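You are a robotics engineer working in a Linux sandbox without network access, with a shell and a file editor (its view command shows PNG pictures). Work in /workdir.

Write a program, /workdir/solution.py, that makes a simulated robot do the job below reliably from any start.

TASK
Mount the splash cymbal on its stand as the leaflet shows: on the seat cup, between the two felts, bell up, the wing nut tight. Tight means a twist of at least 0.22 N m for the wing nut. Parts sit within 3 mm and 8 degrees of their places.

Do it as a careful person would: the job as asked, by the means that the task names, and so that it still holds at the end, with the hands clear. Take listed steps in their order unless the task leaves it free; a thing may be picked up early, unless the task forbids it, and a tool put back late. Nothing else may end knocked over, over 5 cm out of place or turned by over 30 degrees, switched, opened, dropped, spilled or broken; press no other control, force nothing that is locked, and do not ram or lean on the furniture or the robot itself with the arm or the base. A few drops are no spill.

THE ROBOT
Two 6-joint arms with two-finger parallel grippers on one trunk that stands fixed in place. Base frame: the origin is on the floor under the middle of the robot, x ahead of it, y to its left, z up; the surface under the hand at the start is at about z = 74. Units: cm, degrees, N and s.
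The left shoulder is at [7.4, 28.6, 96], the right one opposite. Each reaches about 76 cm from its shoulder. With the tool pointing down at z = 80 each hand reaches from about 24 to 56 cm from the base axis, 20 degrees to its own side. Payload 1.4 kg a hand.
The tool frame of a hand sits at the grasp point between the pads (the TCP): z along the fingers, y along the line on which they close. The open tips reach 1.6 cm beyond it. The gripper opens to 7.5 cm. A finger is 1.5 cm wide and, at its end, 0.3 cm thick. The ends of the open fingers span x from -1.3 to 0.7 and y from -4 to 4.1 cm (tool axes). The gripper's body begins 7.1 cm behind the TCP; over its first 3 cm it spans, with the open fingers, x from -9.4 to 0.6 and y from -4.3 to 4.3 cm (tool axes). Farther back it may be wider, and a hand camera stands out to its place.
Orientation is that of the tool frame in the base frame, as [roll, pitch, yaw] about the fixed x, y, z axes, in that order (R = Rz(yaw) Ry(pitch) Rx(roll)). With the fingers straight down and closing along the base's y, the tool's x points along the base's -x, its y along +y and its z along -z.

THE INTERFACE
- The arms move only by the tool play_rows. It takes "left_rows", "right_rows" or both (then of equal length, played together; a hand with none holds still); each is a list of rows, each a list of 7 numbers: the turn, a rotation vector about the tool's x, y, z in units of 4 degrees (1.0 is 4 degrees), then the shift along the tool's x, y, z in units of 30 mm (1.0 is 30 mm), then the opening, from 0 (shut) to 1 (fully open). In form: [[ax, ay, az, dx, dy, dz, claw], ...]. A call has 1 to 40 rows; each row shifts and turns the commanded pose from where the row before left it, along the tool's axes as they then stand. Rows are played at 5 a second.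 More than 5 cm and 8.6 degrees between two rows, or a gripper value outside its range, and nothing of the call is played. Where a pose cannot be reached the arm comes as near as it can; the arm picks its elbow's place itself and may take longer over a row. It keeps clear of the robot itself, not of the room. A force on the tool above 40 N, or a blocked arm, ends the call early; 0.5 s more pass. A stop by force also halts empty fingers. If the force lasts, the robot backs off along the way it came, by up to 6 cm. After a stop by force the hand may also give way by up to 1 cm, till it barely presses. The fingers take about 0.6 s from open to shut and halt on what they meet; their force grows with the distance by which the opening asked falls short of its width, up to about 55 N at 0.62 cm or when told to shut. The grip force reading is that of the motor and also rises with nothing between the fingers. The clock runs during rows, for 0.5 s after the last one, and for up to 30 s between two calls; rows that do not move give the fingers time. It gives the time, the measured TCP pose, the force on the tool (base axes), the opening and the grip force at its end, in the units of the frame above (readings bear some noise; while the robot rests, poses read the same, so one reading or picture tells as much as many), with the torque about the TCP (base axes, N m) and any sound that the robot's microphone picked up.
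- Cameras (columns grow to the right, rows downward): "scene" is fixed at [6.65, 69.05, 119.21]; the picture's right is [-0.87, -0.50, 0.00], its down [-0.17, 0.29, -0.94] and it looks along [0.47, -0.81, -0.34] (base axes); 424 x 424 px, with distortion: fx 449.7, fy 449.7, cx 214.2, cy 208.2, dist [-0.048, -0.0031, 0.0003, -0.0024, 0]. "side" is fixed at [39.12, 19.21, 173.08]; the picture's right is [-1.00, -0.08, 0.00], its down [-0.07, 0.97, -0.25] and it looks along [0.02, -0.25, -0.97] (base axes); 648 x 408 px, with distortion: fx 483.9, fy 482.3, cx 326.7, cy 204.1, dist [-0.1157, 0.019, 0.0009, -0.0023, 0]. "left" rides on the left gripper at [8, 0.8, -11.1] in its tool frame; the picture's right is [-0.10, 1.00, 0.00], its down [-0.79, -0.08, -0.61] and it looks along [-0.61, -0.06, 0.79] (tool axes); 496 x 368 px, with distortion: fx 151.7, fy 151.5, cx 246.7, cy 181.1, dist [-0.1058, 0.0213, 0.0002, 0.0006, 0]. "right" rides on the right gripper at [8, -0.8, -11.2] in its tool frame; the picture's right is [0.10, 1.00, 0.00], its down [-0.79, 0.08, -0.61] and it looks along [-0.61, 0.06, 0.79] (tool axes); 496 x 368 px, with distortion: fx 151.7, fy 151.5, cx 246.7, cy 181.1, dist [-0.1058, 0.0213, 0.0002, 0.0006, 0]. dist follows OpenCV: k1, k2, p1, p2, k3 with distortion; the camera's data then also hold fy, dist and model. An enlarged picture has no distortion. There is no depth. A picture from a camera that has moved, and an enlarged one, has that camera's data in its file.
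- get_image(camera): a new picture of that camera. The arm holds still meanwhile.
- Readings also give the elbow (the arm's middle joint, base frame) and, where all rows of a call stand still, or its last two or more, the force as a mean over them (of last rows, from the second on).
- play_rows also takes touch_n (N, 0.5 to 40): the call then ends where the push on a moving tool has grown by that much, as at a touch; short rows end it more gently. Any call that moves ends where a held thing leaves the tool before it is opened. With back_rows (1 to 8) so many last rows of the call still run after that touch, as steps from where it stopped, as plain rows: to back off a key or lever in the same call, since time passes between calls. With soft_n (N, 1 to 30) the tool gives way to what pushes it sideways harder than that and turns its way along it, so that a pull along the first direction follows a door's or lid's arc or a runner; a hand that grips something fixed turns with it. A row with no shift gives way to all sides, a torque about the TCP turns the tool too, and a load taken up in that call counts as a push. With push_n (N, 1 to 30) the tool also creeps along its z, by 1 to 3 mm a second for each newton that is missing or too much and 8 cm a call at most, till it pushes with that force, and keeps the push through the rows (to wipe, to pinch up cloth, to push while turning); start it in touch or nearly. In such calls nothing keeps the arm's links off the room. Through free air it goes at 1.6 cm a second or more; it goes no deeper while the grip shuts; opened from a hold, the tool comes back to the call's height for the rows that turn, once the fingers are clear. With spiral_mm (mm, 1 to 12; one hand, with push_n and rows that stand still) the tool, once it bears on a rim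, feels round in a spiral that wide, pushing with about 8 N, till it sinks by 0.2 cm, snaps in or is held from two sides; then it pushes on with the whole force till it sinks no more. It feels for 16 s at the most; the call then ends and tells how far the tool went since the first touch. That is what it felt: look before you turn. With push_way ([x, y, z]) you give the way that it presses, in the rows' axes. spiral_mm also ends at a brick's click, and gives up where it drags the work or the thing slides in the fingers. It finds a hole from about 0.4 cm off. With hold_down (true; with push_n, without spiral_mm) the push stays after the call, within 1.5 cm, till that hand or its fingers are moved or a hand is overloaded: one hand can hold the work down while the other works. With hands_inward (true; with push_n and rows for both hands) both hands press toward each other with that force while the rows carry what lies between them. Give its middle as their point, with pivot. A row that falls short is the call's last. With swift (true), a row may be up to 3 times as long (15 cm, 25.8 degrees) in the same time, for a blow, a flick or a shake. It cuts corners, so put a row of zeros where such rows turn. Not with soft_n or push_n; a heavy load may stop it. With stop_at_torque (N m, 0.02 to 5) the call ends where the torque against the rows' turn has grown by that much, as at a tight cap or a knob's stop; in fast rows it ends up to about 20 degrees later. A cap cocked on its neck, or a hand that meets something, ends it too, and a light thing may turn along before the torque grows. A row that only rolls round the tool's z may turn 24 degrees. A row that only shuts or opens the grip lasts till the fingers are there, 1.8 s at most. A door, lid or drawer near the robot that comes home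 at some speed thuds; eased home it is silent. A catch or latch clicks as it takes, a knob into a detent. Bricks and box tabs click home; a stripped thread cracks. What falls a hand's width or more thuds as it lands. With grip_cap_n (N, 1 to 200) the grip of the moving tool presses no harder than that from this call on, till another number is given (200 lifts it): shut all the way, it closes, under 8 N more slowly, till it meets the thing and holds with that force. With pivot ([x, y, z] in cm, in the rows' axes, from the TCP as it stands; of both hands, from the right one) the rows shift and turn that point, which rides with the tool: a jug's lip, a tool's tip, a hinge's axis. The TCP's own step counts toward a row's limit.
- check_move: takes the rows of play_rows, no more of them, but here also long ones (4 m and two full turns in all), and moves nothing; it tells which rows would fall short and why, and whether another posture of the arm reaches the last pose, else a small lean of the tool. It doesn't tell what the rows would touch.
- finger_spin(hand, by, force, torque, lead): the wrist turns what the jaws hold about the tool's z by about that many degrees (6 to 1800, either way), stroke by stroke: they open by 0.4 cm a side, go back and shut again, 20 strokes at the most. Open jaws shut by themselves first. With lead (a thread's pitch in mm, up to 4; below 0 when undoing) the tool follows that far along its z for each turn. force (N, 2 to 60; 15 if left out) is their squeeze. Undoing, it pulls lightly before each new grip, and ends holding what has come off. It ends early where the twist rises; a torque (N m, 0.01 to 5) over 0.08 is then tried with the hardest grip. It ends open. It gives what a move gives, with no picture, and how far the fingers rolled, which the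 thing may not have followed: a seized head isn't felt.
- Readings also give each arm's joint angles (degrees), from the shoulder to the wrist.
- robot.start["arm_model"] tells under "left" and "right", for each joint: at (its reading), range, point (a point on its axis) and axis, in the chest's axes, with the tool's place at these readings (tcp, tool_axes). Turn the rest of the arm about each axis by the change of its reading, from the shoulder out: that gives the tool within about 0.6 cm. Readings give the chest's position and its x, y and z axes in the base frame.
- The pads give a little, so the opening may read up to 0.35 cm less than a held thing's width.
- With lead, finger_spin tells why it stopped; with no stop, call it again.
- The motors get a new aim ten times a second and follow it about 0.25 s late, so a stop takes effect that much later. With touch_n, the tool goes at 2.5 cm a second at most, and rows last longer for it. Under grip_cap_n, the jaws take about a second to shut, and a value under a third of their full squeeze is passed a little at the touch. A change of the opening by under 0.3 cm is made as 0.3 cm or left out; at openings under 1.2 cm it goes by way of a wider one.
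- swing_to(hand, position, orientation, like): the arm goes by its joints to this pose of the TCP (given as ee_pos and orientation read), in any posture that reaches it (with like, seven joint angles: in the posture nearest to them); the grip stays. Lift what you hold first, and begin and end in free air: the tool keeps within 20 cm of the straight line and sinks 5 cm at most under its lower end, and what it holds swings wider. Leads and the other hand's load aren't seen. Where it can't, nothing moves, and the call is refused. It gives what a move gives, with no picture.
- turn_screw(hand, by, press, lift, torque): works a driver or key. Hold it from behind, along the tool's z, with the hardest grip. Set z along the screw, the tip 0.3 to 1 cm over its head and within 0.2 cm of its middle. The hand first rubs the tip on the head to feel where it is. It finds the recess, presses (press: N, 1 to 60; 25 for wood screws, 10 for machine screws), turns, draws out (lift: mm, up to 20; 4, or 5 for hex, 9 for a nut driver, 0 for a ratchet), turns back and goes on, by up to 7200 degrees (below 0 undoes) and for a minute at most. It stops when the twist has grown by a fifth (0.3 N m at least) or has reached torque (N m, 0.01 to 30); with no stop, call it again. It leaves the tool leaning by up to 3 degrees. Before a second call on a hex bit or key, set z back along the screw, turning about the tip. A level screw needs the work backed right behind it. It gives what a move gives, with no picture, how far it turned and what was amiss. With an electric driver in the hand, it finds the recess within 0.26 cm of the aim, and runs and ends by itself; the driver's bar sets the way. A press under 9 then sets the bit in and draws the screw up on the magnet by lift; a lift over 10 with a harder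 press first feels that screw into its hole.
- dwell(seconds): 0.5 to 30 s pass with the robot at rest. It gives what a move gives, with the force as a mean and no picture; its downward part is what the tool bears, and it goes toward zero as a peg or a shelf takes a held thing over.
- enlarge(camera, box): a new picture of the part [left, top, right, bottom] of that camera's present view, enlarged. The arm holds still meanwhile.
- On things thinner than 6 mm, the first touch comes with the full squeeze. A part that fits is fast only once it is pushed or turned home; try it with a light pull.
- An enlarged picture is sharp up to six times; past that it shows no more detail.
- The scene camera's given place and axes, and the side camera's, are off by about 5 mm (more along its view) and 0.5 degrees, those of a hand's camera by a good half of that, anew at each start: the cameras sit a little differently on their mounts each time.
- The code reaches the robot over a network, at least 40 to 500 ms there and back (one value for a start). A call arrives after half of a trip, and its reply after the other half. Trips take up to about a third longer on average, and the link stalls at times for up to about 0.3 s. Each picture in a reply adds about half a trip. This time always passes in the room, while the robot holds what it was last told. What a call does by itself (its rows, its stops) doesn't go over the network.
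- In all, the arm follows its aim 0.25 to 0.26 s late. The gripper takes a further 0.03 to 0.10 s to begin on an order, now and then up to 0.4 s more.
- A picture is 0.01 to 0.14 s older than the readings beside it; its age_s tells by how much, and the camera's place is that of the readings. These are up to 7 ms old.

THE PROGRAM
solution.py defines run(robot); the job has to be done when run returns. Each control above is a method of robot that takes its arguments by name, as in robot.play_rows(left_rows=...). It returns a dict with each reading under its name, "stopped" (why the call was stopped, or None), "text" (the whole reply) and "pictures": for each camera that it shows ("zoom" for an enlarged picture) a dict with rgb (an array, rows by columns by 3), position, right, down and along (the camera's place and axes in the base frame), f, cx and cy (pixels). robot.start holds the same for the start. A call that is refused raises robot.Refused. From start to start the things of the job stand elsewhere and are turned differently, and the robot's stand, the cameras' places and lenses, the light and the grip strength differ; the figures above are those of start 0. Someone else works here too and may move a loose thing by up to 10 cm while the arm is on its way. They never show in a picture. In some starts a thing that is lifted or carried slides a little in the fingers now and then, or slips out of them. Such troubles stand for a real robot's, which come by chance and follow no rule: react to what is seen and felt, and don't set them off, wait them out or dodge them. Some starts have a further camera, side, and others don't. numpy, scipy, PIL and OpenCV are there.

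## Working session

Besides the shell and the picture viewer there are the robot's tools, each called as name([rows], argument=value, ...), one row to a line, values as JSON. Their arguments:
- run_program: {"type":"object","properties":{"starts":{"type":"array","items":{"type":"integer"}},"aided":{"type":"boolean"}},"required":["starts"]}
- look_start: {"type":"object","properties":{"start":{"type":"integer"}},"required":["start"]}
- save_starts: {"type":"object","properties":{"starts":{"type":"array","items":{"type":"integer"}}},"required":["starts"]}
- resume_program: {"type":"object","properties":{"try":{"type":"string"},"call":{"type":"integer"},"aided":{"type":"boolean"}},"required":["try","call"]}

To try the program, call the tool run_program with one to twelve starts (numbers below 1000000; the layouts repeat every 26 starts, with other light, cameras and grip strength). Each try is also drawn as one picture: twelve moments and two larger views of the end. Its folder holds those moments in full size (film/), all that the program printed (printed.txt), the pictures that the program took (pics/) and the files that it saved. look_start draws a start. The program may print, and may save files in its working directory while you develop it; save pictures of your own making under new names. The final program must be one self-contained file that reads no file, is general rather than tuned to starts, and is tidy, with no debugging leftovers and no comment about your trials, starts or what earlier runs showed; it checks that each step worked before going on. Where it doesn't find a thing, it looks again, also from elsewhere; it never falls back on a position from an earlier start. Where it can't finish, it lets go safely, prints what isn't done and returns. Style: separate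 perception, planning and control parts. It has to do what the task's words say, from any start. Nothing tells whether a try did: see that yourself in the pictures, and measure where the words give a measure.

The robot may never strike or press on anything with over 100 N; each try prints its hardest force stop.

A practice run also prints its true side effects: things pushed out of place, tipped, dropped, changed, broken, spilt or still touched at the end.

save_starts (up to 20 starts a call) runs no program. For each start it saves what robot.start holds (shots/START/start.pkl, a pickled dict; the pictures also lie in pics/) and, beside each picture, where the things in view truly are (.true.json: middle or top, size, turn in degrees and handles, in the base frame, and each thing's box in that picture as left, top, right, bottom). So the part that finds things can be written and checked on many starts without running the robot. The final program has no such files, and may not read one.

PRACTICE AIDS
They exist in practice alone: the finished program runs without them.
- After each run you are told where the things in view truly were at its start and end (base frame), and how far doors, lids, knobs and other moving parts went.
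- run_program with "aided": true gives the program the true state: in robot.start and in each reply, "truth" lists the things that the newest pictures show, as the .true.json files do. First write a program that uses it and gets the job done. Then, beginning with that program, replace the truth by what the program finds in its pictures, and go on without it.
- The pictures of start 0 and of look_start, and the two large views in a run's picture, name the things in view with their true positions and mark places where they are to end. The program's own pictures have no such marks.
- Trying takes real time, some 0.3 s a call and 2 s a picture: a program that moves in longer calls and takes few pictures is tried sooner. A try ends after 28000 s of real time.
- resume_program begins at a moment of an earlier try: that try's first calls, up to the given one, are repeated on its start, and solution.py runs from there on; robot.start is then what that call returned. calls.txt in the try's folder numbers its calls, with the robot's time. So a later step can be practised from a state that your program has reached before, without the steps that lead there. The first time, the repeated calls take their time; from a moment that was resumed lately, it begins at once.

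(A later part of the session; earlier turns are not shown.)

```bash
cd /workdir && cat src/e_planning.py
```

```text
# ======================================================================================
# Planning
# ======================================================================================

LYING = 55  # the tilt from which a part has to be stood up


class Setback(Exception):
    """A step did not work out."""


class Impasse(Exception):
    """A step did not work out however often it was tried."""


class Chain:
    """Forward and inverse kinematics of one arm, for many postures at once."""
    JOINTS = [0, 1, 3, 4, 5, 6]
    STRETCHED = 23  # the elbow's angle at which the arm is all but straight

    def __init__(self, start, side):
        model = start["arm_model"][side]
        chest = Pose(start["chest position"], np.array(start["chest axes"]).T)
        self.home = np.radians(model["at"])[self.JOINTS]
        self.low, self.high = np.radians(model["range"])[self.JOINTS].T
        self.low[2] = np.radians(self.STRETCHED)
        self.points = chest.out(model["point"])[self.JOINTS]
        self.axes = unit(np.array(model["axis"]) @ chest.R.T)[self.JOINTS]
        self.tool = Pose(chest.out(model["tcp"]), turn(turn_of(chest.R @ np.array(model["tool_axes"]).T)))

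    def frames(self, q):
        """Tool position, tool axes, Jacobian and joint places for each row of q."""
        q = np.atleast_2d(q)
        R, t = np.tile(np.eye(3), (len(q), 1, 1)), np.zeros((len(q), 3))
        points, axes = [], []
        for point, axis, angle in zip(self.points, self.axes, (q - self.home).T):
            points.append(R @ point + t)
            axes.append(R @ axis)
            R = R @ turn(angle[:, None] * axis)
            t = points[-1] - R @ point
        p, points, axes = R @ self.tool.p + t, np.stack(points, 1), np.stack(axes, 1)
        jacobian = np.concatenate([np.cross(axes, p[:, None] - points), axes], 2).transpose(0, 2, 1)
        return p, R @ self.tool.R, jacobian, points

    def poses(self, q):
        return [Pose(p, R) for p, R in zip(*self.frames(q)[:2])]

    def solve(self, poses, seed):
        """Joint angles for each pose, and how far they fall short of it."""
        goal_p, goal_R = np.array([a.p for a in poses]), np.array([a.R for a in poses])
        q = np.broadcast_to(seed, (len(poses), 6)).copy()
        weight = np.array([1, 1, 1, 20, 20, 20.0])
        for _ in range(60):
            p, R, jacobian, _ = self.frames(q)
            miss = np.c_[goal_p - p, turn_of(goal_R @ R.transpose(0, 2, 1))] * weight
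            if abs(miss).max() < 1e-4:
                break
            Jt = jacobian.transpose(0, 2, 1) * weight
            step = np.linalg.solve(Jt @ Jt.transpose(0, 2, 1) + 0.05 * np.eye(6), Jt @ miss[..., None])[..., 0]
            q = np.clip(q + step / np.maximum(abs(step).max(1, keepdims=True) / 0.3, 1), self.low, self.high)
        return q, np.linalg.norm(miss, axis=1)

    def margin(self, q):
        """Degrees to the nearest joint limit; those of a stretched elbow gain little and count less."""
        return np.degrees(np.minimum((q - self.low) / [1, 1, 3, 1, 1, 1], self.high - q).min(-1))

    def links(self, q):
        """Points along the forearm and the wrist."""
        joints = self.frames(q)[3]
        return np.hstack([np.linspace(joints[:, i], joints[:, i + 1], n, axis=1) for i, n in ((2, 9), (3, 4), (4, 3))])

    def balls(self, q):
        """The same, with points in the hand."""
        p, R = self.frames(q)[:2]
        return np.hstack([self.links(q), p[:, None] + HAND_BALLS @ R.transpose(0, 2, 1)])


def way_in(part, pose):
    """The poses that lead to a grip; the first is the one to look from."""
    if part.kind is CYMBAL:
        out, ahead = part.outward(pose.p), pose.R[:, 2]
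        return [pose.shifted(d) for d in (9 * UP - 4 * out - 2 * ahead, 7 * UP + 3.5 * out, 3.5 * out, 0)]
    return [pose.shifted(height * upward(pose)) for height in (4, 1.2, 0)]


def way_out(part, pose):
    if part.kind is CYMBAL:
        return [pose.shifted(up * UP + 3.5 * part.outward(pose.p)) for up in (0, 3)]
    return [pose.shifted(0.8 * upward(pose) - 2.2 * pose.R[:, 2])]


def upward(hand):
    """The steepest way up along the faces of the fingers."""
    return unit(UP - hand.R[2, 1] * hand.R[:, 1])


def upright(hand, held, place):
    """The pose to which a hand has to go so that what it holds stands upright at a place."""
    return Pose(place, turn_between(held.R[:, 2], UP) @ held.R) @ held.inv() @ hand


def offering(part, hand, held, place):
    """The pose that holds a part ready for the rod, with its hole at a place."""
    pose = upright(hand, held, place - part.kind.hole * UP)
    return pose.turned(turn(unit(np.cross(UP, pose.R[:, 2])) * np.radians(part.grip.dip)), place)


def aimed(part, axes):
    """The poses with some given axes that aim at a part."""
    return [Pose(part.hold - R @ part.grip.pad, R) for R in axes]


def astride(nut, azimuth, lean):
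    """The pose from which a nut on the rod is turned."""
    R = leaning(azimuth, lean)
    return Pose(nut.pose.out(1.4 * UP) - R @ NUT.grip.pad, R)


class Planner:
    """Chooses hand poses that the arms reach and that keep clear of the scene."""
    CLEAR = 2.5  # room round a travelling hand
    EASY_REACH, ASIDE = 43, 21  # ahead of the robot and beside the stand, where a part can be gripped from any side
    DETOURS = [(0, 0), (5, 0), (11, 0), (18, 0), (0, 6), (6, 7), (13, 9), (21, 9)]  # up, back
    BOWS = list(product((8, 16, 24), (0, 10)))  # up, outward
    VIEWPOINTS = [(-16, 18, 24, -10, 18), (-5, 25, 20, -25, 25), (-20, 9, 22, 0, 12)]  # from the board; azimuth, lean

    def __init__(self, scene):
        self.scene = scene
        self.scatter = 0.0  # chance added to the costs, so that a choice that keeps failing is varied

    def cheapest(self, options, complaint):
        """The option with the least cost, which is its first entry; gives the other entries."""
        best = min(options, key=lambda option: option[0] + self.scatter * RANDOM.random(), default=None)
        if best is None:
            raise Setback(complaint)
        return best[1:]

    def margins(self, arm, poses):
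        """Degrees to the nearest joint limit at each pose; below zero where the arm cannot take it."""
        q, short = arm.joints_for(poses)
        return np.where((short < 0.02) & (self.link_room(arm, q) > 0.3), arm.chain.margin(q), -1)

    def link_room(self, arm, q):
        """The distance from the forearm and the wrist to the things, the table and the trunk, in each posture."""
        links = arm.chain.links(q)
        near = KDTree(self.scene.obstacles(arm.load)).query(links)[0]
        gaps = near, links[..., 2] - BOARD_Z, self.before_leaflet(links), TRUNK.distance(arm.chain.balls(q))
        return np.hstack(gaps).min(1) - LINK_RADIUS

    def arm_room(self, arm, solids, q):
        """The distance from an arm and the solids of its hand to the other arm, in each posture."""
        other = self.scene.other(arm)
        balls = other.chain.balls(other.q)[0]
        local = np.array([pose.into(balls) for pose in arm.bias.true_poses(q)])
        links = KDTree(balls).query(arm.chain.links(q))[0] - LINK_RADIUS
        return np.hstack([links] + [solid.distance(local) for solid in solids]).min(1) - LINK_RADIUS

    def before_leaflet(self, x):
        x = self.scene.board.pose.into(x)
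        return LEAFLET_GAP + 0.5 * x[..., 2] - x[..., 0]

    def heights(self, solids, poses):
        corners = np.vstack([solid.points for solid in solids])
        placed = np.array([pose.out(corners) for pose in poses])
        return (placed[..., 2] - self.scene.ground(placed)).min(1)

    def room(self, solids, poses, apart):
        """The distance from some solids to the leaflet and to all things but one, at each pose."""
        points, corners = self.scene.obstacles(apart), np.vstack([solid.points for solid in solids])
        leaflet = self.before_leaflet(np.array([pose.out(corners) for pose in poses])).min(1)
        local = np.array([pose.into(points) for pose in poses])
        return np.min([leaflet] + [solid.distance(local).min(1) for solid in solids], axis=0)

    def crowding(self, arm, legs):
        """By how much a route comes too near to anything; near its ends less room will do."""
        solids = hand_solids(arm.width) + [HAND_CAMERA]
        if arm.load:
            solids.append(Hull(arm.pose.into(arm.load.points())))
        path = np.vstack([np.linspace(a, b, int(np.degrees(abs(b - a).max()) / 3) + 2) for a, b in zip(legs, legs[1:])])
        poses = arm.bias.true_poses(path)
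        room = np.min([self.room(solids, poses, arm.load), self.heights(solids, poses), self.link_room(arm, path),
                       self.arm_room(arm, solids, path)], axis=0)
        way = np.r_[0, np.cumsum(length(np.diff([pose.p for pose in poses], axis=0)))]
        needed = np.minimum(room[0] + 0.1 * way, room[-1] + 0.1 * (way[-1] - way)) - 0.1
        return max((np.minimum(needed, self.CLEAR) - room).max(), 0)

    def route(self, arm, goal):
        """Postures that lead to a goal, where need be by way of points above or behind its ends or its middle.

        A load is rather lifted to its height first than carried up on a slant.
        """
        ends = []
        for pose in arm.pose, goal:
            backward = -unit(pose.R[:, 2] * [1, 1, 0])
            q, short = arm.joints_for([pose.shifted(up * UP + back * backward) for up, back in self.DETOURS])
            ends.append(q[short < 0.02])
        if short[0] >= 0.02:
            raise Setback(f"the {arm.side} arm does not reach its goal")
        middle = arm.bias.true_poses((arm.q + ends[1][:1]) / 2)[0]
        q, short = arm.joints_for([middle.shifted([0, out * arm.sign, up]) for up, out in self.BOWS])
        routes = [np.array([arm.q, a, b, ends[1][0]])
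                  for a, b in product([arm.q, *ends[0], *q[short < 0.02]], ends[1])]
        efforts = [length(np.diff(legs, axis=0)).sum() for legs in routes]
        if arm.load:
            efforts += 0.05 * np.maximum([goal.p[2] - arm.bias.true_poses(legs[1])[0].p[2] for legs in routes], 0)
        best, least = None, np.inf
        for i in np.argsort(efforts):
            if efforts[i] < least and (cost := efforts[i] + 3 * self.crowding(arm, routes[i])) < least:
                best, least = routes[i], cost
        if self.crowding(arm, best) > self.CLEAR - 0.5:
            raise Setback(f"the {arm.side} arm has no clear way")
        return [b for a, b in zip(best, best[1:]) if length(b - a) > 0.003]

    def swivel(self, arm, poses, centre):
        """The middle and the half width of the turns about a vertical axis that keep some poses in reach."""
        yaws = np.arange(0, 360, 5)
        margins = self.margins(arm, [pose.turned(yawed(yaw), centre) for yaw in yaws for pose in poses])
        blocked = yaws[margins.reshape(len(yaws), -1).min(1) < 3]
        gaps = np.diff(np.r_[blocked, blocked[0] + 360])
        return wrapped(blocked[gaps.argmax()] + gaps.max() / 2), gaps.max() / 2 - 5

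    def threading(self, arm, part, hand, held):
        """The pose that holds a part over the rod, and the half width of the arm's swivel there.

        It lies in the middle of the swivel; for the nut, at the end from which it is screwed on.
        """
        top = self.scene.on_rod(ROD_TOP)
        poses = [offering(part, hand, held, top + height * UP) for height in (2.2, -part.grip.depth)]
        middle, half = self.swivel(arm, poses, top)
        return poses[0].turned(yawed(middle + np.clip(half - 5, 0, 50) * (part.kind is NUT)), top), half

    def across(self, arm, place):
        """Whether a place lies on the other arm's side of the stand."""
        return arm.sign * (place - self.scene.stand.pose.p)[1] < 0

    def grips(self, arm, part, poses):
        """Those poses in which an arm can close on a part, raised clear of the ground and each with its cost."""
        solids = hand_solids(part.grip.opening) + [HAND_CAMERA]
        lifts = np.maximum(0.2 - self.heights(solids, poses), 0)
        ways = [way_in(part, pose.shifted(lift * UP)) for pose, lift in zip(poses, lifts)]
        margins = np.min([self.margins(arm, stage) for stage in zip(*ways)], axis=0)
        remote = length(part.hold - arm.chain.points[0]) / 30 + self.across(arm, part.origin)
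        for way, lift, margin in zip(ways, lifts, margins):
            if margin > 2 and lift < 0.5 and (room := self.room(solids, way, part).min()) > 0.15:
                yield 3 / np.sqrt(margin) + 2 * max(1.5 - room, 0) + remote + lift, way[-1]

    def takings(self, part):
        """Ways to take a part with the most useful grip that it allows where it lies; notes that grip."""
        kind, tilt = part.kind, part.pose.tilt()
        for part.grip, plan, suitable in ((kind.grip, self.grasps, tilt < LYING),
                                          (kind.by_faces, self.scoops, kind is CYMBAL),
                                          (kind.by_faces, self.rightings, kind is not CYMBAL and tilt > 30),
                                          (ANYHOW, self.snatches, kind is not CYMBAL)):
            if suitable and (options := list(plan(part))):
                return options
        part.grip = kind.grip
        return []

    def grasps(self, part):
        """Ways to take a part that stands or leans to the rod: cost, arm and pose."""
        kind, tilt = part.kind, turn_between(UP, part.pose.R[:, 2])
        azimuths = bearing(tilt.T @ part.pose.R[:, 0]) + np.array([-90, 90]) if kind is NUT else range(-180, 180, 10)
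        frames = [np.eye(3)] if part.pose.tilt() < 6 else [tilt] if kind is CYMBAL else [tilt, np.eye(3)]
        for arm, lean, frame in product(self.scene.arms, kind.leans, frames):
            axes = [frame @ leaning(azimuth, lean, kind.roll * arm.sign) for azimuth in azimuths]
            yield from self.deliveries(arm, part, self.grips(arm, part, aimed(part, axes)), 2 * len(frames) - 1)

    def scoops(self, part):
        """Ways to slip a finger under the rim of a fallen cymbal, where it stands off the ground."""
        rims = part.pose.out(circle(CYMBAL.radius, 0.07, 24))
        for arm, roll in product(self.scene.arms, (-90, 90)):
            poses = []
            for rim, skew, lean in product(rims, (-35, 0, 35), (70, 60, 45, 25)):
                R = leaning(bearing(part.pose.p - rim) + skew, lean, roll)
                poses.append(Pose(rim + R @ [0, np.sign(R[2, 1]) * part.grip.opening / 2, 0], R))
            grips = [(cost + 10 * (1 + pose.R[:, 2] @ part.outward(pose.p)), pose)
                     for cost, pose in self.grips(arm, part, poses)]
            yield from self.deliveries(arm, part, grips, 3)

    def deliveries(self, arm, part, grips, count):
        """The best few of some grips, with the cost of bringing the part to the rod added."""
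        for cost, pose in sorted(grips, key=lambda grip: grip[0])[:count]:
            over_rod, half = self.threading(arm, part, pose, part.gripped(pose))
            narrow = max((60 if part.kind is NUT else 25) - half, 0) / 10
            if half >= 0:
                yield cost + narrow + abs(180 - over_rod.tilt() - part.kind.leans[0]) / 15, arm, pose

    def rightings(self, part):
        """Ways to take a lying part by its faces and stand it up."""
        _, flank, axis = part.pose.R.T
        down = -flank * np.sign(flank[2]) if part.kind is NUT else unit(axis * axis[2] - UP)
        leans = np.radians(range(-20, 21, 10) if part.kind is NUT else range(-50, 51, 10))
        for arm, closing in product(self.scene.arms, (axis, -axis)):
            poses = aimed(part, [turn(axis * lean) @ np.c_[np.cross(closing, down), closing, down] for lean in leans])
            grips = [(cost + length(pose.R[:, 2] - down), pose) for cost, pose in self.grips(arm, part, poses)]
            yield from self.transfers(arm, part, grips)

    def snatches(self, part):
        """Ways to take a part anyhow and put it down elsewhere."""
        for arm, lean, sector in product(self.scene.arms, (10, 30, 42, 49), range(-180, 180, 60)):
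            axes = [leaning(azimuth, lean) for azimuth in range(sector, sector + 60, 10)]
            yield from self.transfers(arm, part, self.grips(arm, part, aimed(part, axes)))

    def transfers(self, arm, part, grips):
        """The best of some grips, with the cost of putting the part down added."""
        for cost, pose in sorted(grips, key=lambda grip: grip[0])[:1]:
            for ending in sorted(ending for ending, _ in self.setting_down(arm, part, pose, part.pose))[:1]:
                yield cost + ending, arm, pose

    def free_spot(self, part):
        """Where a part is put down: the cymbal on its peg, any other on the board, in the open and in easy reach."""
        if part.kind is CYMBAL:
            return self.scene.peg.pose.p + (PEG_HEIGHT + CYMBAL.hole) * UP
        spots = self.scene.board.pose.out(block(range(-7, 6), range(-24, 25), [0]))
        room = KDTree(self.scene.obstacles(part)[:, :2]).query(spots[:, :2])[0]
        y = self.scene.stand.pose.p[1]
        wish = [self.EASY_REACH, y + np.copysign(self.ASIDE, part.origin[1] - y), BOARD_Z]
        return spots[(length(spots - wish) + 4 * np.maximum(6 - room, 0)).argmin()]

    def placings(self, arm, part, hand, held):
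        """Poses in which a held part touches its free spot, each with its cost.

        One that leans a little falls upright by itself. One that cannot be stood up at once
        is laid with its top toward the robot, from where it can.
        """
        spot = self.free_spot(part)
        if part.kind is CYMBAL:
            yield from ((0, offering(part, hand, held, spot).turned(yawed(yaw), spot)) for yaw in range(0, 360, 5))
            return
        level = upright(hand, held, spot)
        dipping, outward = unit(np.cross(UP, level.R[:, 2])), unit((spot - arm.chain.points[0]) * [1, 1, 0])
        ways = [(abs(tilt) / 10 if abs(tilt) < LYING else 17, level.turned(turn(dipping * np.radians(tilt)), spot))
                for tilt in (*np.arange(-part.kind.steady, part.kind.steady + 1, 7.5), -115, -90, 90, 115)]
        ways.append((15 if held.tilt() < 150 else 30, hand.shifted(spot - held.p)))
        for (cost, pose), yaw in product(ways, range(0, 360, 15)):
            pose = pose.turned(yawed(yaw), spot)
            placed = Thing(part.solids, pose @ hand.inv() @ held)
            cost += (placed.pose.tilt() > LYING) * 4 * placed.pose.R[:, 2] @ outward
            yield cost, pose.shifted((spot[2] - placed.points()[:, 2].min()) * UP)

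    def setting_down(self, arm, part, hand, held):
        """Those placings that the arm can make, raised where the hand would meet the ground."""
        shut, opened = (hand_solids(width) + [HAND_CAMERA] for width in (part.grip.widths[1], part.grip.opening))
        costs, poses = zip(*self.placings(arm, part, hand, held))
        drops = np.maximum(-self.heights(shut, poses), 0)
        poses = [pose.shifted(drop * UP) for pose, drop in zip(poses, drops)]
        margins = np.minimum(*(self.margins(arm, [pose.shifted(up * UP) for pose in poses]) for up in (0, 4)))
        for pose, cost, margin, drop in zip(poses, costs, margins, drops):
            if margin > 2 and drop < 1 and (room := self.room(opened, [pose], part)[0]) > 0.15:
                yield cost + 3 / np.sqrt(margin) + 2 * max(1.5 - room, 0) + 6 * drop, pose

    def dragging(self, part):
        """The arm and the poses that slide a fallen cymbal by its bell, past the peg, to the board's end."""
        x, y, z = self.scene.board.pose.into(part.pose.p)
        goal = self.scene.board.pose.out([np.copysign(max(abs(x), 9.5), x), np.copysign(BOARD_HALF[1] - 2, y), z])
        options = []
        for arm, azimuth, lean in product(self.scene.arms, (-25, 0, 25), (10, 25, 40)):
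            R = leaning(azimuth, lean)
            poses = [Pose(place + 0.7 * UP - R @ [0.5, 0, 1.6], R) for place in np.linspace(part.pose.p, goal, 16)]
            margin = self.margins(arm, [poses[0].shifted(4 * UP), *poses]).min()
            if margin > 2 and self.room(hand_solids(BELL_WIDTH) + [HAND_CAMERA], poses, part).min() > 0.15:
                options.append((3 / np.sqrt(margin) + (abs(azimuth) + lean) / 50, arm, poses))
        return self.cheapest(options, "the cymbal is out of reach")

    def strokes(self, nut):
        """The arm, the lean and the range of azimuths with which the nut is best turned."""
        options = []
        for arm, lean in product(self.scene.arms, (33, 40, 47)):
            pose = astride(nut, 0, lean)
            middle, half = self.swivel(arm, [pose.shifted(up * UP) for up in (-1.2, 1.8)], nut.pose.p)
            if half >= 50 and self.margins(arm, [astride(nut, middle, lean).shifted(3 * UP)])[0] > 2:
                options.append((lean / 7 + max(70 - half, 0) / 10, arm, lean, middle - 45, middle + min(half, 55)))
        return self.cheapest(options, "the wing nut is out of reach")

    def post(self, arm):
        """From where a hand watches the other one work at the rod."""
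        place = self.scene.on_rod(ROD_TOP) + [-2, 19 * arm.sign, 4]
        poses = [Pose(place, leaning(-15 * arm.sign, lean)) for lean in (28, 38, 48)]
        return poses[np.minimum(self.margins(arm, poses), 8).argmax()]

    def viewpoints(self, part):
        arms = sorted(self.scene.arms, key=lambda arm: length(arm.chain.points[0] - part.pose.p))
        for (x, y, z, azimuth, lean), arm in product(self.VIEWPOINTS, arms):
            pose = Pose(self.scene.board.pose.p + [x, y * arm.sign, z], leaning(azimuth * arm.sign, lean))
            if self.margins(arm, [pose])[0] > 2:
                yield arm, pose

    @staticmethod
    def rest(arm):
        return Pose([28, 36 * arm.sign, 100], leaning(0, 18))
```

```bash
cd /workdir && cat src/f_arm.py
```

```text
# ======================================================================================
# Control: the arms
# ======================================================================================

class Bias:
    """Kalman filter for how the true hand pose differs from what the motors read.

    State: joint offsets, a steady pose offset, and a local one that fades as the arm moves on.
    """
    SAG = np.radians([0, 0.54, 0, 2.5, 0, 0]) / 30
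    LOCAL = spread(0.13, 0.2) ** 2

    def __init__(self, chain, q):
        self.chain, self.q = chain, q
        self.x = np.zeros(18)
        joints = np.radians([0.8, 0.7, 0.5, 2.6, 1.1, 2.0])
        mix = np.eye(18)
        mix[6:9, :6] = -chain.frames(q)[2][0, :3]
        self.P = mix @ np.diag(np.r_[joints ** 2, spread(0.5, 0.4) ** 2, self.LOCAL]) @ mix.T

    def joint_offsets(self, q):
        _, R, jacobian, _ = self.chain.frames(q)
        lever = jacobian[:, 2] + np.cross(jacobian[:, 3:].transpose(0, 2, 1), -15 * R[:, None, :, 2])[..., 2]
        return self.x[:6] - self.SAG * lever

    def true_poses(self, q):
        return [pose.moved(self.x[6:12] + self.x[12:]) for pose in self.chain.poses(q + self.joint_offsets(q))]

    def joints_for(self, poses, seed):
        offset = self.x[6:12] + self.x[12:]
        q, short = self.chain.solve([pose.moved(-offset) for pose in poses], seed)
        return q - self.joint_offsets(q), short

    def advance(self, q):
        keep = np.exp(-np.linalg.norm(q - self.q) / 0.6 - 0.02)
        fade = np.r_[np.ones(12), np.full(6, keep)]
        self.q, self.x = q, fade * self.x
        self.P = self.P * np.outer(fade, fade) + np.diag(np.r_[np.zeros(12), self.LOCAL * (1 - keep ** 2)])

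    def sensitivity(self):
        return np.c_[self.chain.frames(self.q)[2][0], np.eye(6), np.eye(6)]

    def sigma(self):
        H = self.sensitivity()
        return np.sqrt(np.diag(H @ self.P @ H.T))

    def observe(self, pose, covariance):
        self.advance(self.q)
        H = self.sensitivity()
        gain = self.P @ H.T @ np.linalg.inv(H @ self.P @ H.T + covariance)
        start, self.P = self.x, self.P - gain @ H @ self.P
        for _ in range(3):
            self.x = start + gain @ (pose.minus(self.true_poses(self.q)[0]) + H @ (self.x - start))


class Friction:
    """Each joint trails its aim by centre + BAND * direction; the centre is learnt while it moves."""
    BAND = np.radians([0.14, 0.85, 0.44, 0.35, 0.32, 0.35])

    def __init__(self):
        self.centre, self.doubt = np.zeros(6), np.full(6, 5.0)

    def lag(self, direction):
        return self.centre + self.BAND * direction

    def learn(self, lag, direction, moved):
        surprise = lag - self.lag(direction)
        sliding = (direction != 0) & ((abs(moved) > np.radians(0.08)) | (surprise * direction > 0))
        self.doubt += 5 * min(length(moved), 0.5) + 0.05
        gain = sliding * self.doubt / (self.doubt + 1)
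        self.centre += gain * surprise
        self.doubt *= 1 - gain


class Arm:
    """One arm with its gripper; poses are true ones, as the pictures tell them."""
    OPENING = 7.5
    STIFFNESS = np.array([80, 80, 80, 12, 10, 10])  # of the joints, N m per radian

    def __init__(self, robot, side):
        self.robot, self.side, self.sign = robot, side, 1 if side == "left" else -1
        self.chain = Chain(robot.start, side)
        self.friction = Friction()
        self.reply = robot.start
        self.q = self.read_joints()
        self.bias = Bias(self.chain, self.q)
        self.hand = Thing([])
        self.calibrated = False
        self.mount = self.read_pose().inv() @ camera_pose(robot.start["pictures"][side])
        self.aim, self.aim_q = self.read_pose(), self.q
        self.direction = np.zeros(6)
        self.claw = 1.0
        self.load = None
        self.update(robot.start)

    def reading(self, name):
        return self.reply[f"{self.side}_{name}"]

    @property
    def width(self):
        return self.reading("width")

    @property
    def pose(self):
        return self.hand.pose

    def read_pose(self):
        turned = Rotation.from_euler("xyz", self.reading("orientation"), degrees=True)
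        return Pose(self.reading("ee_pos"), turned.as_matrix())

    def read_joints(self):
        """The joints' readings, refined by that of the pose."""
        q = np.radians(self.reading("joint angles"))[Chain.JOINTS]
        p, R, jacobian, _ = (column[0] for column in self.chain.frames(q))
        weight = np.radians(0.03) / spread(0.012, 0.04)
        J = jacobian * weight[:, None]
        return q + np.linalg.solve(J.T @ J + np.eye(6), J.T @ (weight * self.read_pose().minus(Pose(p, R))))

    def update(self, reply):
        self.reply = reply
        self.q = self.read_joints()
        self.bias.advance(self.q)
        self.hand.solids = hand_solids(self.width)
        self.place_hand(self.bias.true_poses(self.q)[0])

    def place_hand(self, pose):
        if self.load is not None:
            self.load.pose = pose @ self.hand.pose.inv() @ self.load.pose
        self.hand.pose = pose

    def observe(self, pose, covariance):
        self.bias.observe(pose, covariance + np.diag(spread(0.005, 0.02) ** 2))
        self.place_hand(self.bias.true_poses(self.q)[0])

    def joints_for(self, poses, nearby=False):
        return self.bias.joints_for(poses, self.q if nearby else self.chain.home)

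    def play(self, rows, **options):
        """Play rows; tells what cut them short, if anything did."""
        for first in range(0, len(rows), 40):
            reply = self.robot.play_rows(**{self.side + "_rows": rows[first:first + 40]}, **options)
            self.update(reply)
            if trouble := reply["stopped"] or "out of reach" in reply["text"] and "a pose was out of reach":
                self.aim, self.aim_q, self.direction = self.read_pose(), self.q, np.zeros(6)
                return trouble
        return ""

    def row_to(self, aim):
        """Rows that take the commanded pose to aim, each within the allowed step."""
        step = self.aim.inv() @ aim
        turning = turn_of(step.R)
        n = int(max(np.linalg.norm(step.p) / 4.5, np.degrees(np.linalg.norm(turning)) / 8)) + 1
        self.aim = aim
        return [[*map(float, np.degrees(turning) / n / 4), *map(float, step.p @ turn(turning * k / n) / n / 3),
                 float(self.claw)] for k in range(n)]

    def command(self, aims):
        """Run through joint aims; a stop, a shortfall or the loss of the load is a setback."""
        trouble = self.play([row for aim in self.chain.poses(np.array([*aims, aims[-1]])) for row in self.row_to(aim)])
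        part = self.load
        if part and part.known and ("left the tool" in trouble or self.width < min(part.grip.widths[0] / 2, 0.3)):
            part.known, trouble = False, f"the {part.kind.name} left the fingers"
        if trouble:
            raise Setback(trouble)

    def follow(self, path, free=True):
        """Run through joint postures, leading each joint by its friction."""
        before = last = self.q
        aims = []
        for q in path:
            moving = abs(q - last) > np.radians(0.03)
            self.direction = np.where(moving, np.sign(q - last), self.direction)
            self.aim_q = np.where(moving, q + self.friction.lag(self.direction), self.aim_q)
            last = np.where(moving, q, last)
            aims.append(np.clip(self.aim_q, self.chain.low + 0.01, self.chain.high - 0.01))
        self.command(aims)
        if not free:
            return
        if length(self.reading("wrist_force")) > 8 and length(self.chain.poses(last)[0].p - self.read_pose().p) > 0.8:
            self.follow(np.linspace(self.q, before, 6)[1:], free=False)
            raise Setback(f"the {self.side} hand met something")
        self.friction.learn(self.aim_q - self.q, self.direction, self.q - before)

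    @staticmethod
    def easing(steps):
        return (1 - np.cos(np.linspace(0, np.pi, int(1.5 * steps) + 3)[1:])) / 2

    def travel(self, q):
        """Go to a posture by the joints."""
        reach = length(self.chain.poses(q)[0].p - self.read_pose().p)
        steps = self.easing(max(np.degrees(abs(q - self.q).max()) / 5, reach / 2.5))
        self.follow(self.q + steps[:, None] * (q - self.q))

    def trace(self, poses, free=True):
        path, short = self.joints_for(poses, nearby=True)
        if short.max() > 0.3:
            raise Setback(f"the {self.side} arm does not reach a pose")
        self.follow(path, free)

    def move(self, pose, free=True):
        """Go to a pose along a straight line; free tells that nothing is touched on the way."""
        way = pose.minus(self.pose)
        steps = self.easing(max(length(way[:3]) / 1.5, np.degrees(length(way[3:])) / 4))
        self.trace([self.pose.moved(s * way) for s in steps], free)

    def settle(self, pose, within, tries=4):
        """Move to a pose and take out what the friction leaves over."""
        for _ in range(tries):
            miss = pose.minus(self.pose)
            if length(miss[:3]) > within or np.degrees(length(miss[3:])) > 10 * within:
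                self.move(pose)

    def press(self, poses, point, pushes):
        """Run through poses while pushing down on a point, by aiming the soft joints beyond them."""
        path = self.joints_for(poses, nearby=True)[0]
        forces = -np.outer(pushes, UP)
        wrenches = np.c_[forces, np.cross(point - np.array([pose.p for pose in poses]), forces)] / 100
        self.follow(path + np.einsum("nij,ni->nj", self.chain.frames(path)[2], wrenches) / self.STIFFNESS, False)

    def relax(self):
        """Stop pushing: aim at where the arm is."""
        aims = np.linspace(self.aim_q, self.q, 4)[1:]
        self.aim_q, self.direction = self.q, np.zeros(6)
        self.command(aims)

    def touch_down(self):
        self.play(self.row_to(self.aim.shifted((BOARD_Z - self.pose.p[2]) * UP)), touch_n=6)
        self.relax()

    def grip(self, width, force=200):
        self.claw = width / self.OPENING
        for _ in range(3):
            if not self.play([[0, 0, 0, 0, 0, 0, float(self.claw)]] * 2, grip_cap_n=force):
                break

    def take(self, part):
        """Shut on a part; tells whether the fingers met what they should."""
        self.grip(0, part.grip.squeeze)
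        if not part.grip.widths[0] < self.width < part.grip.widths[1]:
            return False
        self.load, part.pose, part.handled, part.mounted = part, part.gripped(self.pose), True, False
        if part.grip is FELT.grip:
            part.scale = np.array([1, self.width / (2 * FELT.radius), 1])
        return True

    def unload(self):
        part, self.load = self.load, None
        part.scale = np.ones(3)
        return part
```

```bash
cd /workdir && cat src/g_job.py
```

```text
# ======================================================================================
# Control: the job
# ======================================================================================

class Job:
    ATTEMPTS = 9
    TIGHT = 0.4  # N m beyond the joints' friction, well over the 0.22 N m asked for
    LIGHT, FIRM = 3.0, 14.0  # N on the nut; the firm push keeps the loose stand from turning along
    SURVEYS = [(30, 18, 99, -10, 18), (34, 22, 103, -15, 28), (26, 24, 101, -20, 12)]  # left hand; azimuth, lean

    def __init__(self, robot):
        self.arms = [Arm(robot, "right"), Arm(robot, "left")]
        self.scene = Scene(self.arms)
        self.planner = Planner(self.scene)
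        self.surveyed = self.tight = False
        self.twists = []  # readings while the nut runs free
        self.strained = 0  # degrees turned against nearly the full twist

    def do(self):
        self.persevere(self.survey)
        for part in self.scene.parts[:-1]:
            self.persevere(self.mount, part)
        self.persevere(self.fasten, self.scene.parts[-1])

    def leave(self):
        """Take the hands away; a part for which no good place is found is set down on what lies below it."""
        try:
            self.persevere(self.withdraw)
        finally:
            for arm in self.arms:
                if arm.load:
                    arm.touch_down()
                    self.back_off(arm, arm.load)

    def persevere(self, step, *arguments):
        for attempt in range(self.ATTEMPTS):
            self.planner.scatter = 0.7 * max(attempt - 2, 0)
            try:
                self.let_go()
                return step(*arguments)
            except Setback as setback:
                print(f"Setback: {setback}.")
        raise Impasse("too many setbacks")

    def withdraw(self):
        for arm in self.inner_first() if self.surveyed else ():
            self.go(arm, self.planner.rest(arm))

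    def undone(self):
        steps = [f"the {part.kind.name} is not mounted" for part in self.scene.parts if not part.mounted]
        return steps + ["the wing nut is not tight"] * (not self.tight)

    # Getting about and finding things

    def go(self, arm, pose):
        for q in self.planner.route(arm, pose):
            arm.travel(q)

    def inner_first(self):
        return sorted(self.arms, key=lambda arm: arm.sign * (arm.pose.p - self.scene.board.pose.p)[1])

    def make_way(self, arm, place):
        """Send the other arm to its post, or to rest if this one is to work on its side."""
        other = self.scene.other(arm)
        self.go(other, self.planner.rest(other) if self.planner.across(arm, place) else self.planner.post(other))

    def survey(self):
        scene = self.scene
        for x, y, z, azimuth, lean in self.SURVEYS:
            for arm in self.inner_first():
                arm.travel(arm.joints_for([Pose([x, y * arm.sign, z], leaning(azimuth * arm.sign, lean))])[0][0])
            views = {arm: wide_view(arm) for arm in self.arms}
            for arm, view in views.items():
                if not arm.calibrated:
                    calibrate_camera(arm, view)
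            if all(arm.calibrated for arm in self.arms) and scene.find_board(list(views.values())):
                break
        else:
            raise Setback("the board was not found")
        self.surveyed = True
        for part in sorted([scene.stand, *scene.parts], key=lambda part: "brass dark red edge".index(part.kind.look)):
            for arm in self.arms[::-1] if part.kind is CYMBAL else self.arms:
                if scene.find(part, arm, views[arm]):
                    break
        felts = [part for part in scene.parts if part.kind is FELT]
        if all(felt.known for felt in felts):
            nearer_first = sorted((felt.pose for felt in felts), key=lambda pose: length(pose.p - scene.stand.pose.p))
            for felt, pose in zip(felts, nearer_first):
                felt.pose = pose
                scene.note(felt)

    def seek(self, part):
        """Look from one place after another for a part that is not known; on the rod first."""
        scene = self.scene
        if part.handled and not part.known:
            for arm in self.inner_first():
                self.go(arm, self.planner.post(arm))
            scene.find_on_rod(part, self.arms)
            self.check_stand()
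            for arm in self.arms:
                if not part.known:
                    scene.find(part, arm, scene.look(arm))
        for arm, pose in () if part.known else self.planner.viewpoints(part):
            self.go(arm, pose)
            if scene.find(part, arm, scene.look(arm)):
                break
        if not part.known:
            raise Setback(f"the {part.kind.name} was not found")

    def check_stand(self):
        if not self.scene.stand.known:
            raise Setback("the stand is not where it was")

    # Taking and putting down

    def fetch(self, part):
        """Take a part and lift it; gives the arm that holds it."""
        options = self.planner.takings(part)
        if not options and (part.kind is CYMBAL or self.scene.under_cymbal(part)):
            (self.drag if part.kind is CYMBAL else self.uncover)(part)
            options = self.planner.takings(part)
        kind, part.known = part.kind, bool(options)
        arm, pose = self.planner.cheapest(options, f"the {kind.name} cannot be gripped")
        offset = part.pose.inv() @ pose
        self.make_way(arm, part.hold)
        arm.grip(part.grip.opening)
        self.go(arm, way_in(part, pose)[0])
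        wide = self.scene.look(arm)
        self.check_stand()
        if not self.scene.confirm(part, arm, wide):
            self.scene.find(part, arm, wide)
            raise Setback(f"the {kind.name} is not where it was")
        pose = part.pose @ offset
        for waypoint in way_in(part, pose)[1:]:
            arm.settle(waypoint, 0.15)
        if not arm.take(part):
            self.back_off(arm, part)
            raise Setback(f"the grip missed the {kind.name}")
        arm.move(arm.pose.shifted((4 + max(BOARD_Z - part.points()[:, 2].min(), 0)) * UP))
        return arm

    def drag(self, part):
        """Slide a cymbal that lies flat to where its rim juts out."""
        if part.pose.tilt() > 15:
            return
        arm, poses = self.planner.dragging(part)
        self.make_way(arm, part.hold)
        arm.grip(BELL_WIDTH)
        self.go(arm, poses[0].shifted(4 * UP))
        self.scene.look(arm)
        arm.settle(poses[0].shifted(1.2 * UP), 0.15)
        arm.trace([pose.shifted(-0.8 * UP) for pose in poses[:1] * 2 + poses], free=False)
        arm.move(poses[-1].shifted(4 * UP), free=False)
        part.known = False
        self.seek(part)

    def uncover(self, part):
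        """Take the cymbal off to get at a part that lies under it, and put it back."""
        covers = [other for other in self.scene.parts[2:] if other.mounted]
        for other in *covers[::-1], part:
            self.persevere(self.set_aside, other)
        for other in covers:
            self.persevere(self.mount, other)

    def set_aside(self, part):
        self.seek(self.scene.stand)
        self.seek(part)
        self.put_down(self.fetch(part))

    def back_off(self, arm, part):
        """Open the fingers and take them off the part."""
        if arm.load:
            arm.unload()
        arm.grip(part.grip.opening)
        for waypoint in way_out(part, arm.pose):
            arm.move(waypoint)

    def put_down(self, arm):
        """Stand the held part on a free spot."""
        part = arm.load
        options = self.planner.setting_down(arm, part, arm.pose, part.pose)
        pose, = self.planner.cheapest(options, f"the {part.kind.name} cannot be put down")
        self.make_way(arm, self.planner.free_spot(part))
        self.go(arm, pose.shifted(4 * UP))
        self.scene.look(arm)
        arm.settle(pose.shifted(UP), 0.15)
        arm.move(pose.shifted(-0.15 * UP), free=False)
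        part.origin = part.middle
        self.back_off(arm, part)
        arm.move(arm.pose.shifted(4 * UP))
        self.scene.find(part, arm, self.scene.look(arm))

    def let_go(self):
        """Free both hands after a setback."""
        for arm in self.arms:
            part = arm.load
            if part and (part.mounted or not part.known):
                arm.relax()
                self.back_off(arm, part)
            elif part:
                lift = self.scene.on_rod(ROD_TOP + 1.5)[2] - part.hole[2]
                if lift > 0 and length((part.hole - self.scene.stand.pose.p)[:2]) < 2:
                    arm.move(arm.pose.shifted(lift * UP), free=False)
                self.put_down(arm)

    # Putting a part on the rod

    def mount(self, part):
        """Put a part on the rod; one that lies awkwardly is first stood up in the open."""
        for _ in range(4):
            self.seek(self.scene.stand)
            self.seek(part)
            if part.mounted:
                return
            arm = self.fetch(part)
            if part.grip.depth:
                self.thread(arm, part)
                self.back_off(arm, part)
                return self.check_seat(part, self.arms)
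            self.put_down(arm)
        raise Setback(f"the {part.kind.name} does not stay upright")

    def holding(self, arm, height):
        """The pose that holds the load with its hole at a height over the rod's top."""
        return offering(arm.load, arm.pose, arm.load.pose, self.scene.on_rod(ROD_TOP + height))

    def measure(self, arm):
        """Where the hole of the load is, from the rod's top."""
        part = arm.load
        seen = self.scene.gauge(part, self.arms) >= GLIMPSED
        self.check_stand()
        if not seen:
            raise Setback(f"the {part.kind.name} is not seen in the fingers")
        return part.hole - self.scene.on_rod(ROD_TOP)

    def thread(self, arm, part):
        """Bring the held part over the rod and down on it."""
        other = self.scene.other(arm)
        self.go(arm, self.planner.threading(arm, part, arm.pose, part.pose)[0])
        self.go(other, self.planner.post(other))
        self.measure(arm)
        for _ in range(6):
            self.go(arm, self.planner.threading(arm, part, arm.pose, part.pose)[0])
            if self.centre(arm) and self.lower(arm) and (part.kind is not NUT or self.engage(arm)):
                part.mounted = True
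                return
            arm.move(self.holding(arm, 1.5), free=False)
        raise Setback(f"the {part.kind.name} does not go on the rod")

    def centre(self, arm):
        """Bring the load's hole just over the rod, coming from above; tells whether it got there."""
        for tolerance in 0.15, 0.15, 0.18, 0.22:
            arm.settle(self.holding(arm, 1.2), 0.08)
            arm.move(self.holding(arm, 0.5))
            if length(self.measure(arm)[:2]) < tolerance and arm.load.pose.tilt() < 3 + arm.load.grip.dip:
                return True
        return False

    def lower(self, arm):
        """Let the load down the rod in steps; tells whether it got all the way."""
        depth = arm.load.grip.depth
        if not all(self.sink(arm, height) for height in np.linspace(0.1, -depth, int(depth / 0.7) + 2)):
            return False
        miss = self.measure(arm)
        return length(miss[:2]) < 0.32 + 0.1 * depth and miss[2] < 0.7 - depth

    def sink(self, arm, height):
        """Let the load down to a height; where it catches, it is rubbed to and fro till it drops in."""
        goal, slant = self.holding(arm, height), bearing(arm.load.pose.R[:, 2])
        arm.move(goal, free=False)
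        for angle in 0, 90, 45, 135, 20, 110:
            if arm.pose.p[2] - goal.p[2] < 0.5:
                break
            sweep = np.outer(0.85 * np.sin(np.linspace(0, 2 * np.pi, 17)[1:]), yawed(slant + angle)[:, 0])
            arm.trace([goal.shifted(aside) for aside in sweep], free=False)
        return arm.pose.p[2] - goal.p[2] < 0.5

    def check_seat(self, part, arms):
        self.scene.find_on_rod(part, arms)
        self.check_stand()
        if not part.mounted:
            raise Setback(f"the {part.kind.name} is not on its seat")

    # Screwing the nut on

    def fasten(self, nut):
        self.mount(nut)
        arm, lean, low, high = self.planner.strokes(nut)
        other = self.scene.other(arm)
        self.go(other, self.planner.rest(other))
        arm.grip(arm.OPENING)
        self.go(arm, astride(nut, low + 45, lean).shifted(2.5 * UP))
        self.check_seat(nut, [arm])
        arm.move(astride(nut, low + 45, lean))
        for _ in range(40):
            if self.stroke(arm, nut, lean, low, high):
                break
        else:
            raise Setback("the wing nut does not get tight")
        self.back_off(arm, nut)
        self.check_seat(nut, [arm])
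        if nut.pose.p[2] > self.scene.on_rod(nut.seat + 0.3)[2]:
            raise Setback("the wing nut sticks before it meets the felt")
        self.tight = True

    def engage(self, arm):
        """Turn the held nut onto the thread; tells whether it then resists a light pull."""
        middle, half = self.planner.swivel(arm, [arm.pose, *way_out(arm.load, arm.pose)], arm.load.pose.p)
        self.screw(arm, min(half - middle, 110))
        height = arm.pose.p[2]
        arm.move(arm.pose.shifted(0.9 * UP), free=False)
        caught = arm.pose.p[2] - height < 0.5
        arm.relax()
        return caught

    def stroke(self, arm, nut, lean, low, high):
        """Swing back, grip the nut by its hub or its wing tips and turn it on; tells whether it is tight."""
        now = bearing(arm.pose.R[:, 2])
        start = high - (high - bearing(nut.pose.R[:, 0])) % 90
        arm.trace([astride(nut, now + s * (start - now), lean) for s in arm.easing(abs(start - now) / 8)])
        self.check_seat(nut, [arm])
        start = min(high + 8 - (high + 8 - bearing(nut.pose.R[:, 0])) % 90, high + 3)
        arm.settle(astride(nut, start, lean), 0.15, 2)
        arm.grip(0)
        tight = False
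        if min(abs(arm.width - 2 * half) for half in (HUB_RADIUS, NUT.radius)) < 0.4:
            arm.load = nut
            tight = self.screw(arm, start - low)
            arm.unload()
        arm.grip(arm.OPENING)
        return tight

    def screw(self, arm, angle):
        """Turn the held nut clockwise by an angle at the most; tells whether it has got tight."""
        nut = arm.load
        start, point = arm.pose, nut.hold
        idle = np.median(self.twists + [0.05] * 3)
        near = nut.pose.p[2] < self.scene.on_rod(nut.seat + 0.3)[2]
        turned = push = twist = 0
        while turned < angle and twist < self.TIGHT and self.strained < 30:
            step = min(np.clip((self.TIGHT - twist) / 0.025, 5, 15), angle - turned) if push else 0
            pushes = np.linspace(push, self.FIRM if near or twist > 0.12 else max(push, self.LIGHT), 4)[1:]
            angles = np.linspace(turned, turned + step, 4)[1:]
            arm.press([start.turned(yawed(-a), point) for a in angles], point, pushes)
            turned, push, twist = turned + step, pushes[-1], arm.reading("torque")[2] - idle
            if step and not near:
                self.twists.append(twist + idle)
            self.strained += step * (near and twist > 0.75 * self.TIGHT)
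        arm.relax()
        return twist >= self.TIGHT or self.strained >= 30


def run(robot):
    job = Job(robot)
    for step in job.do, job.leave:
        try:
            step()
        except Exception as trouble:  # whatever ends the job, the hands still have to let go
            print(f"Stopped: {trouble}.")
    print("Not done: " + ", ".join(job.undone()) + "." if job.undone() else "The cymbal is mounted.")
```

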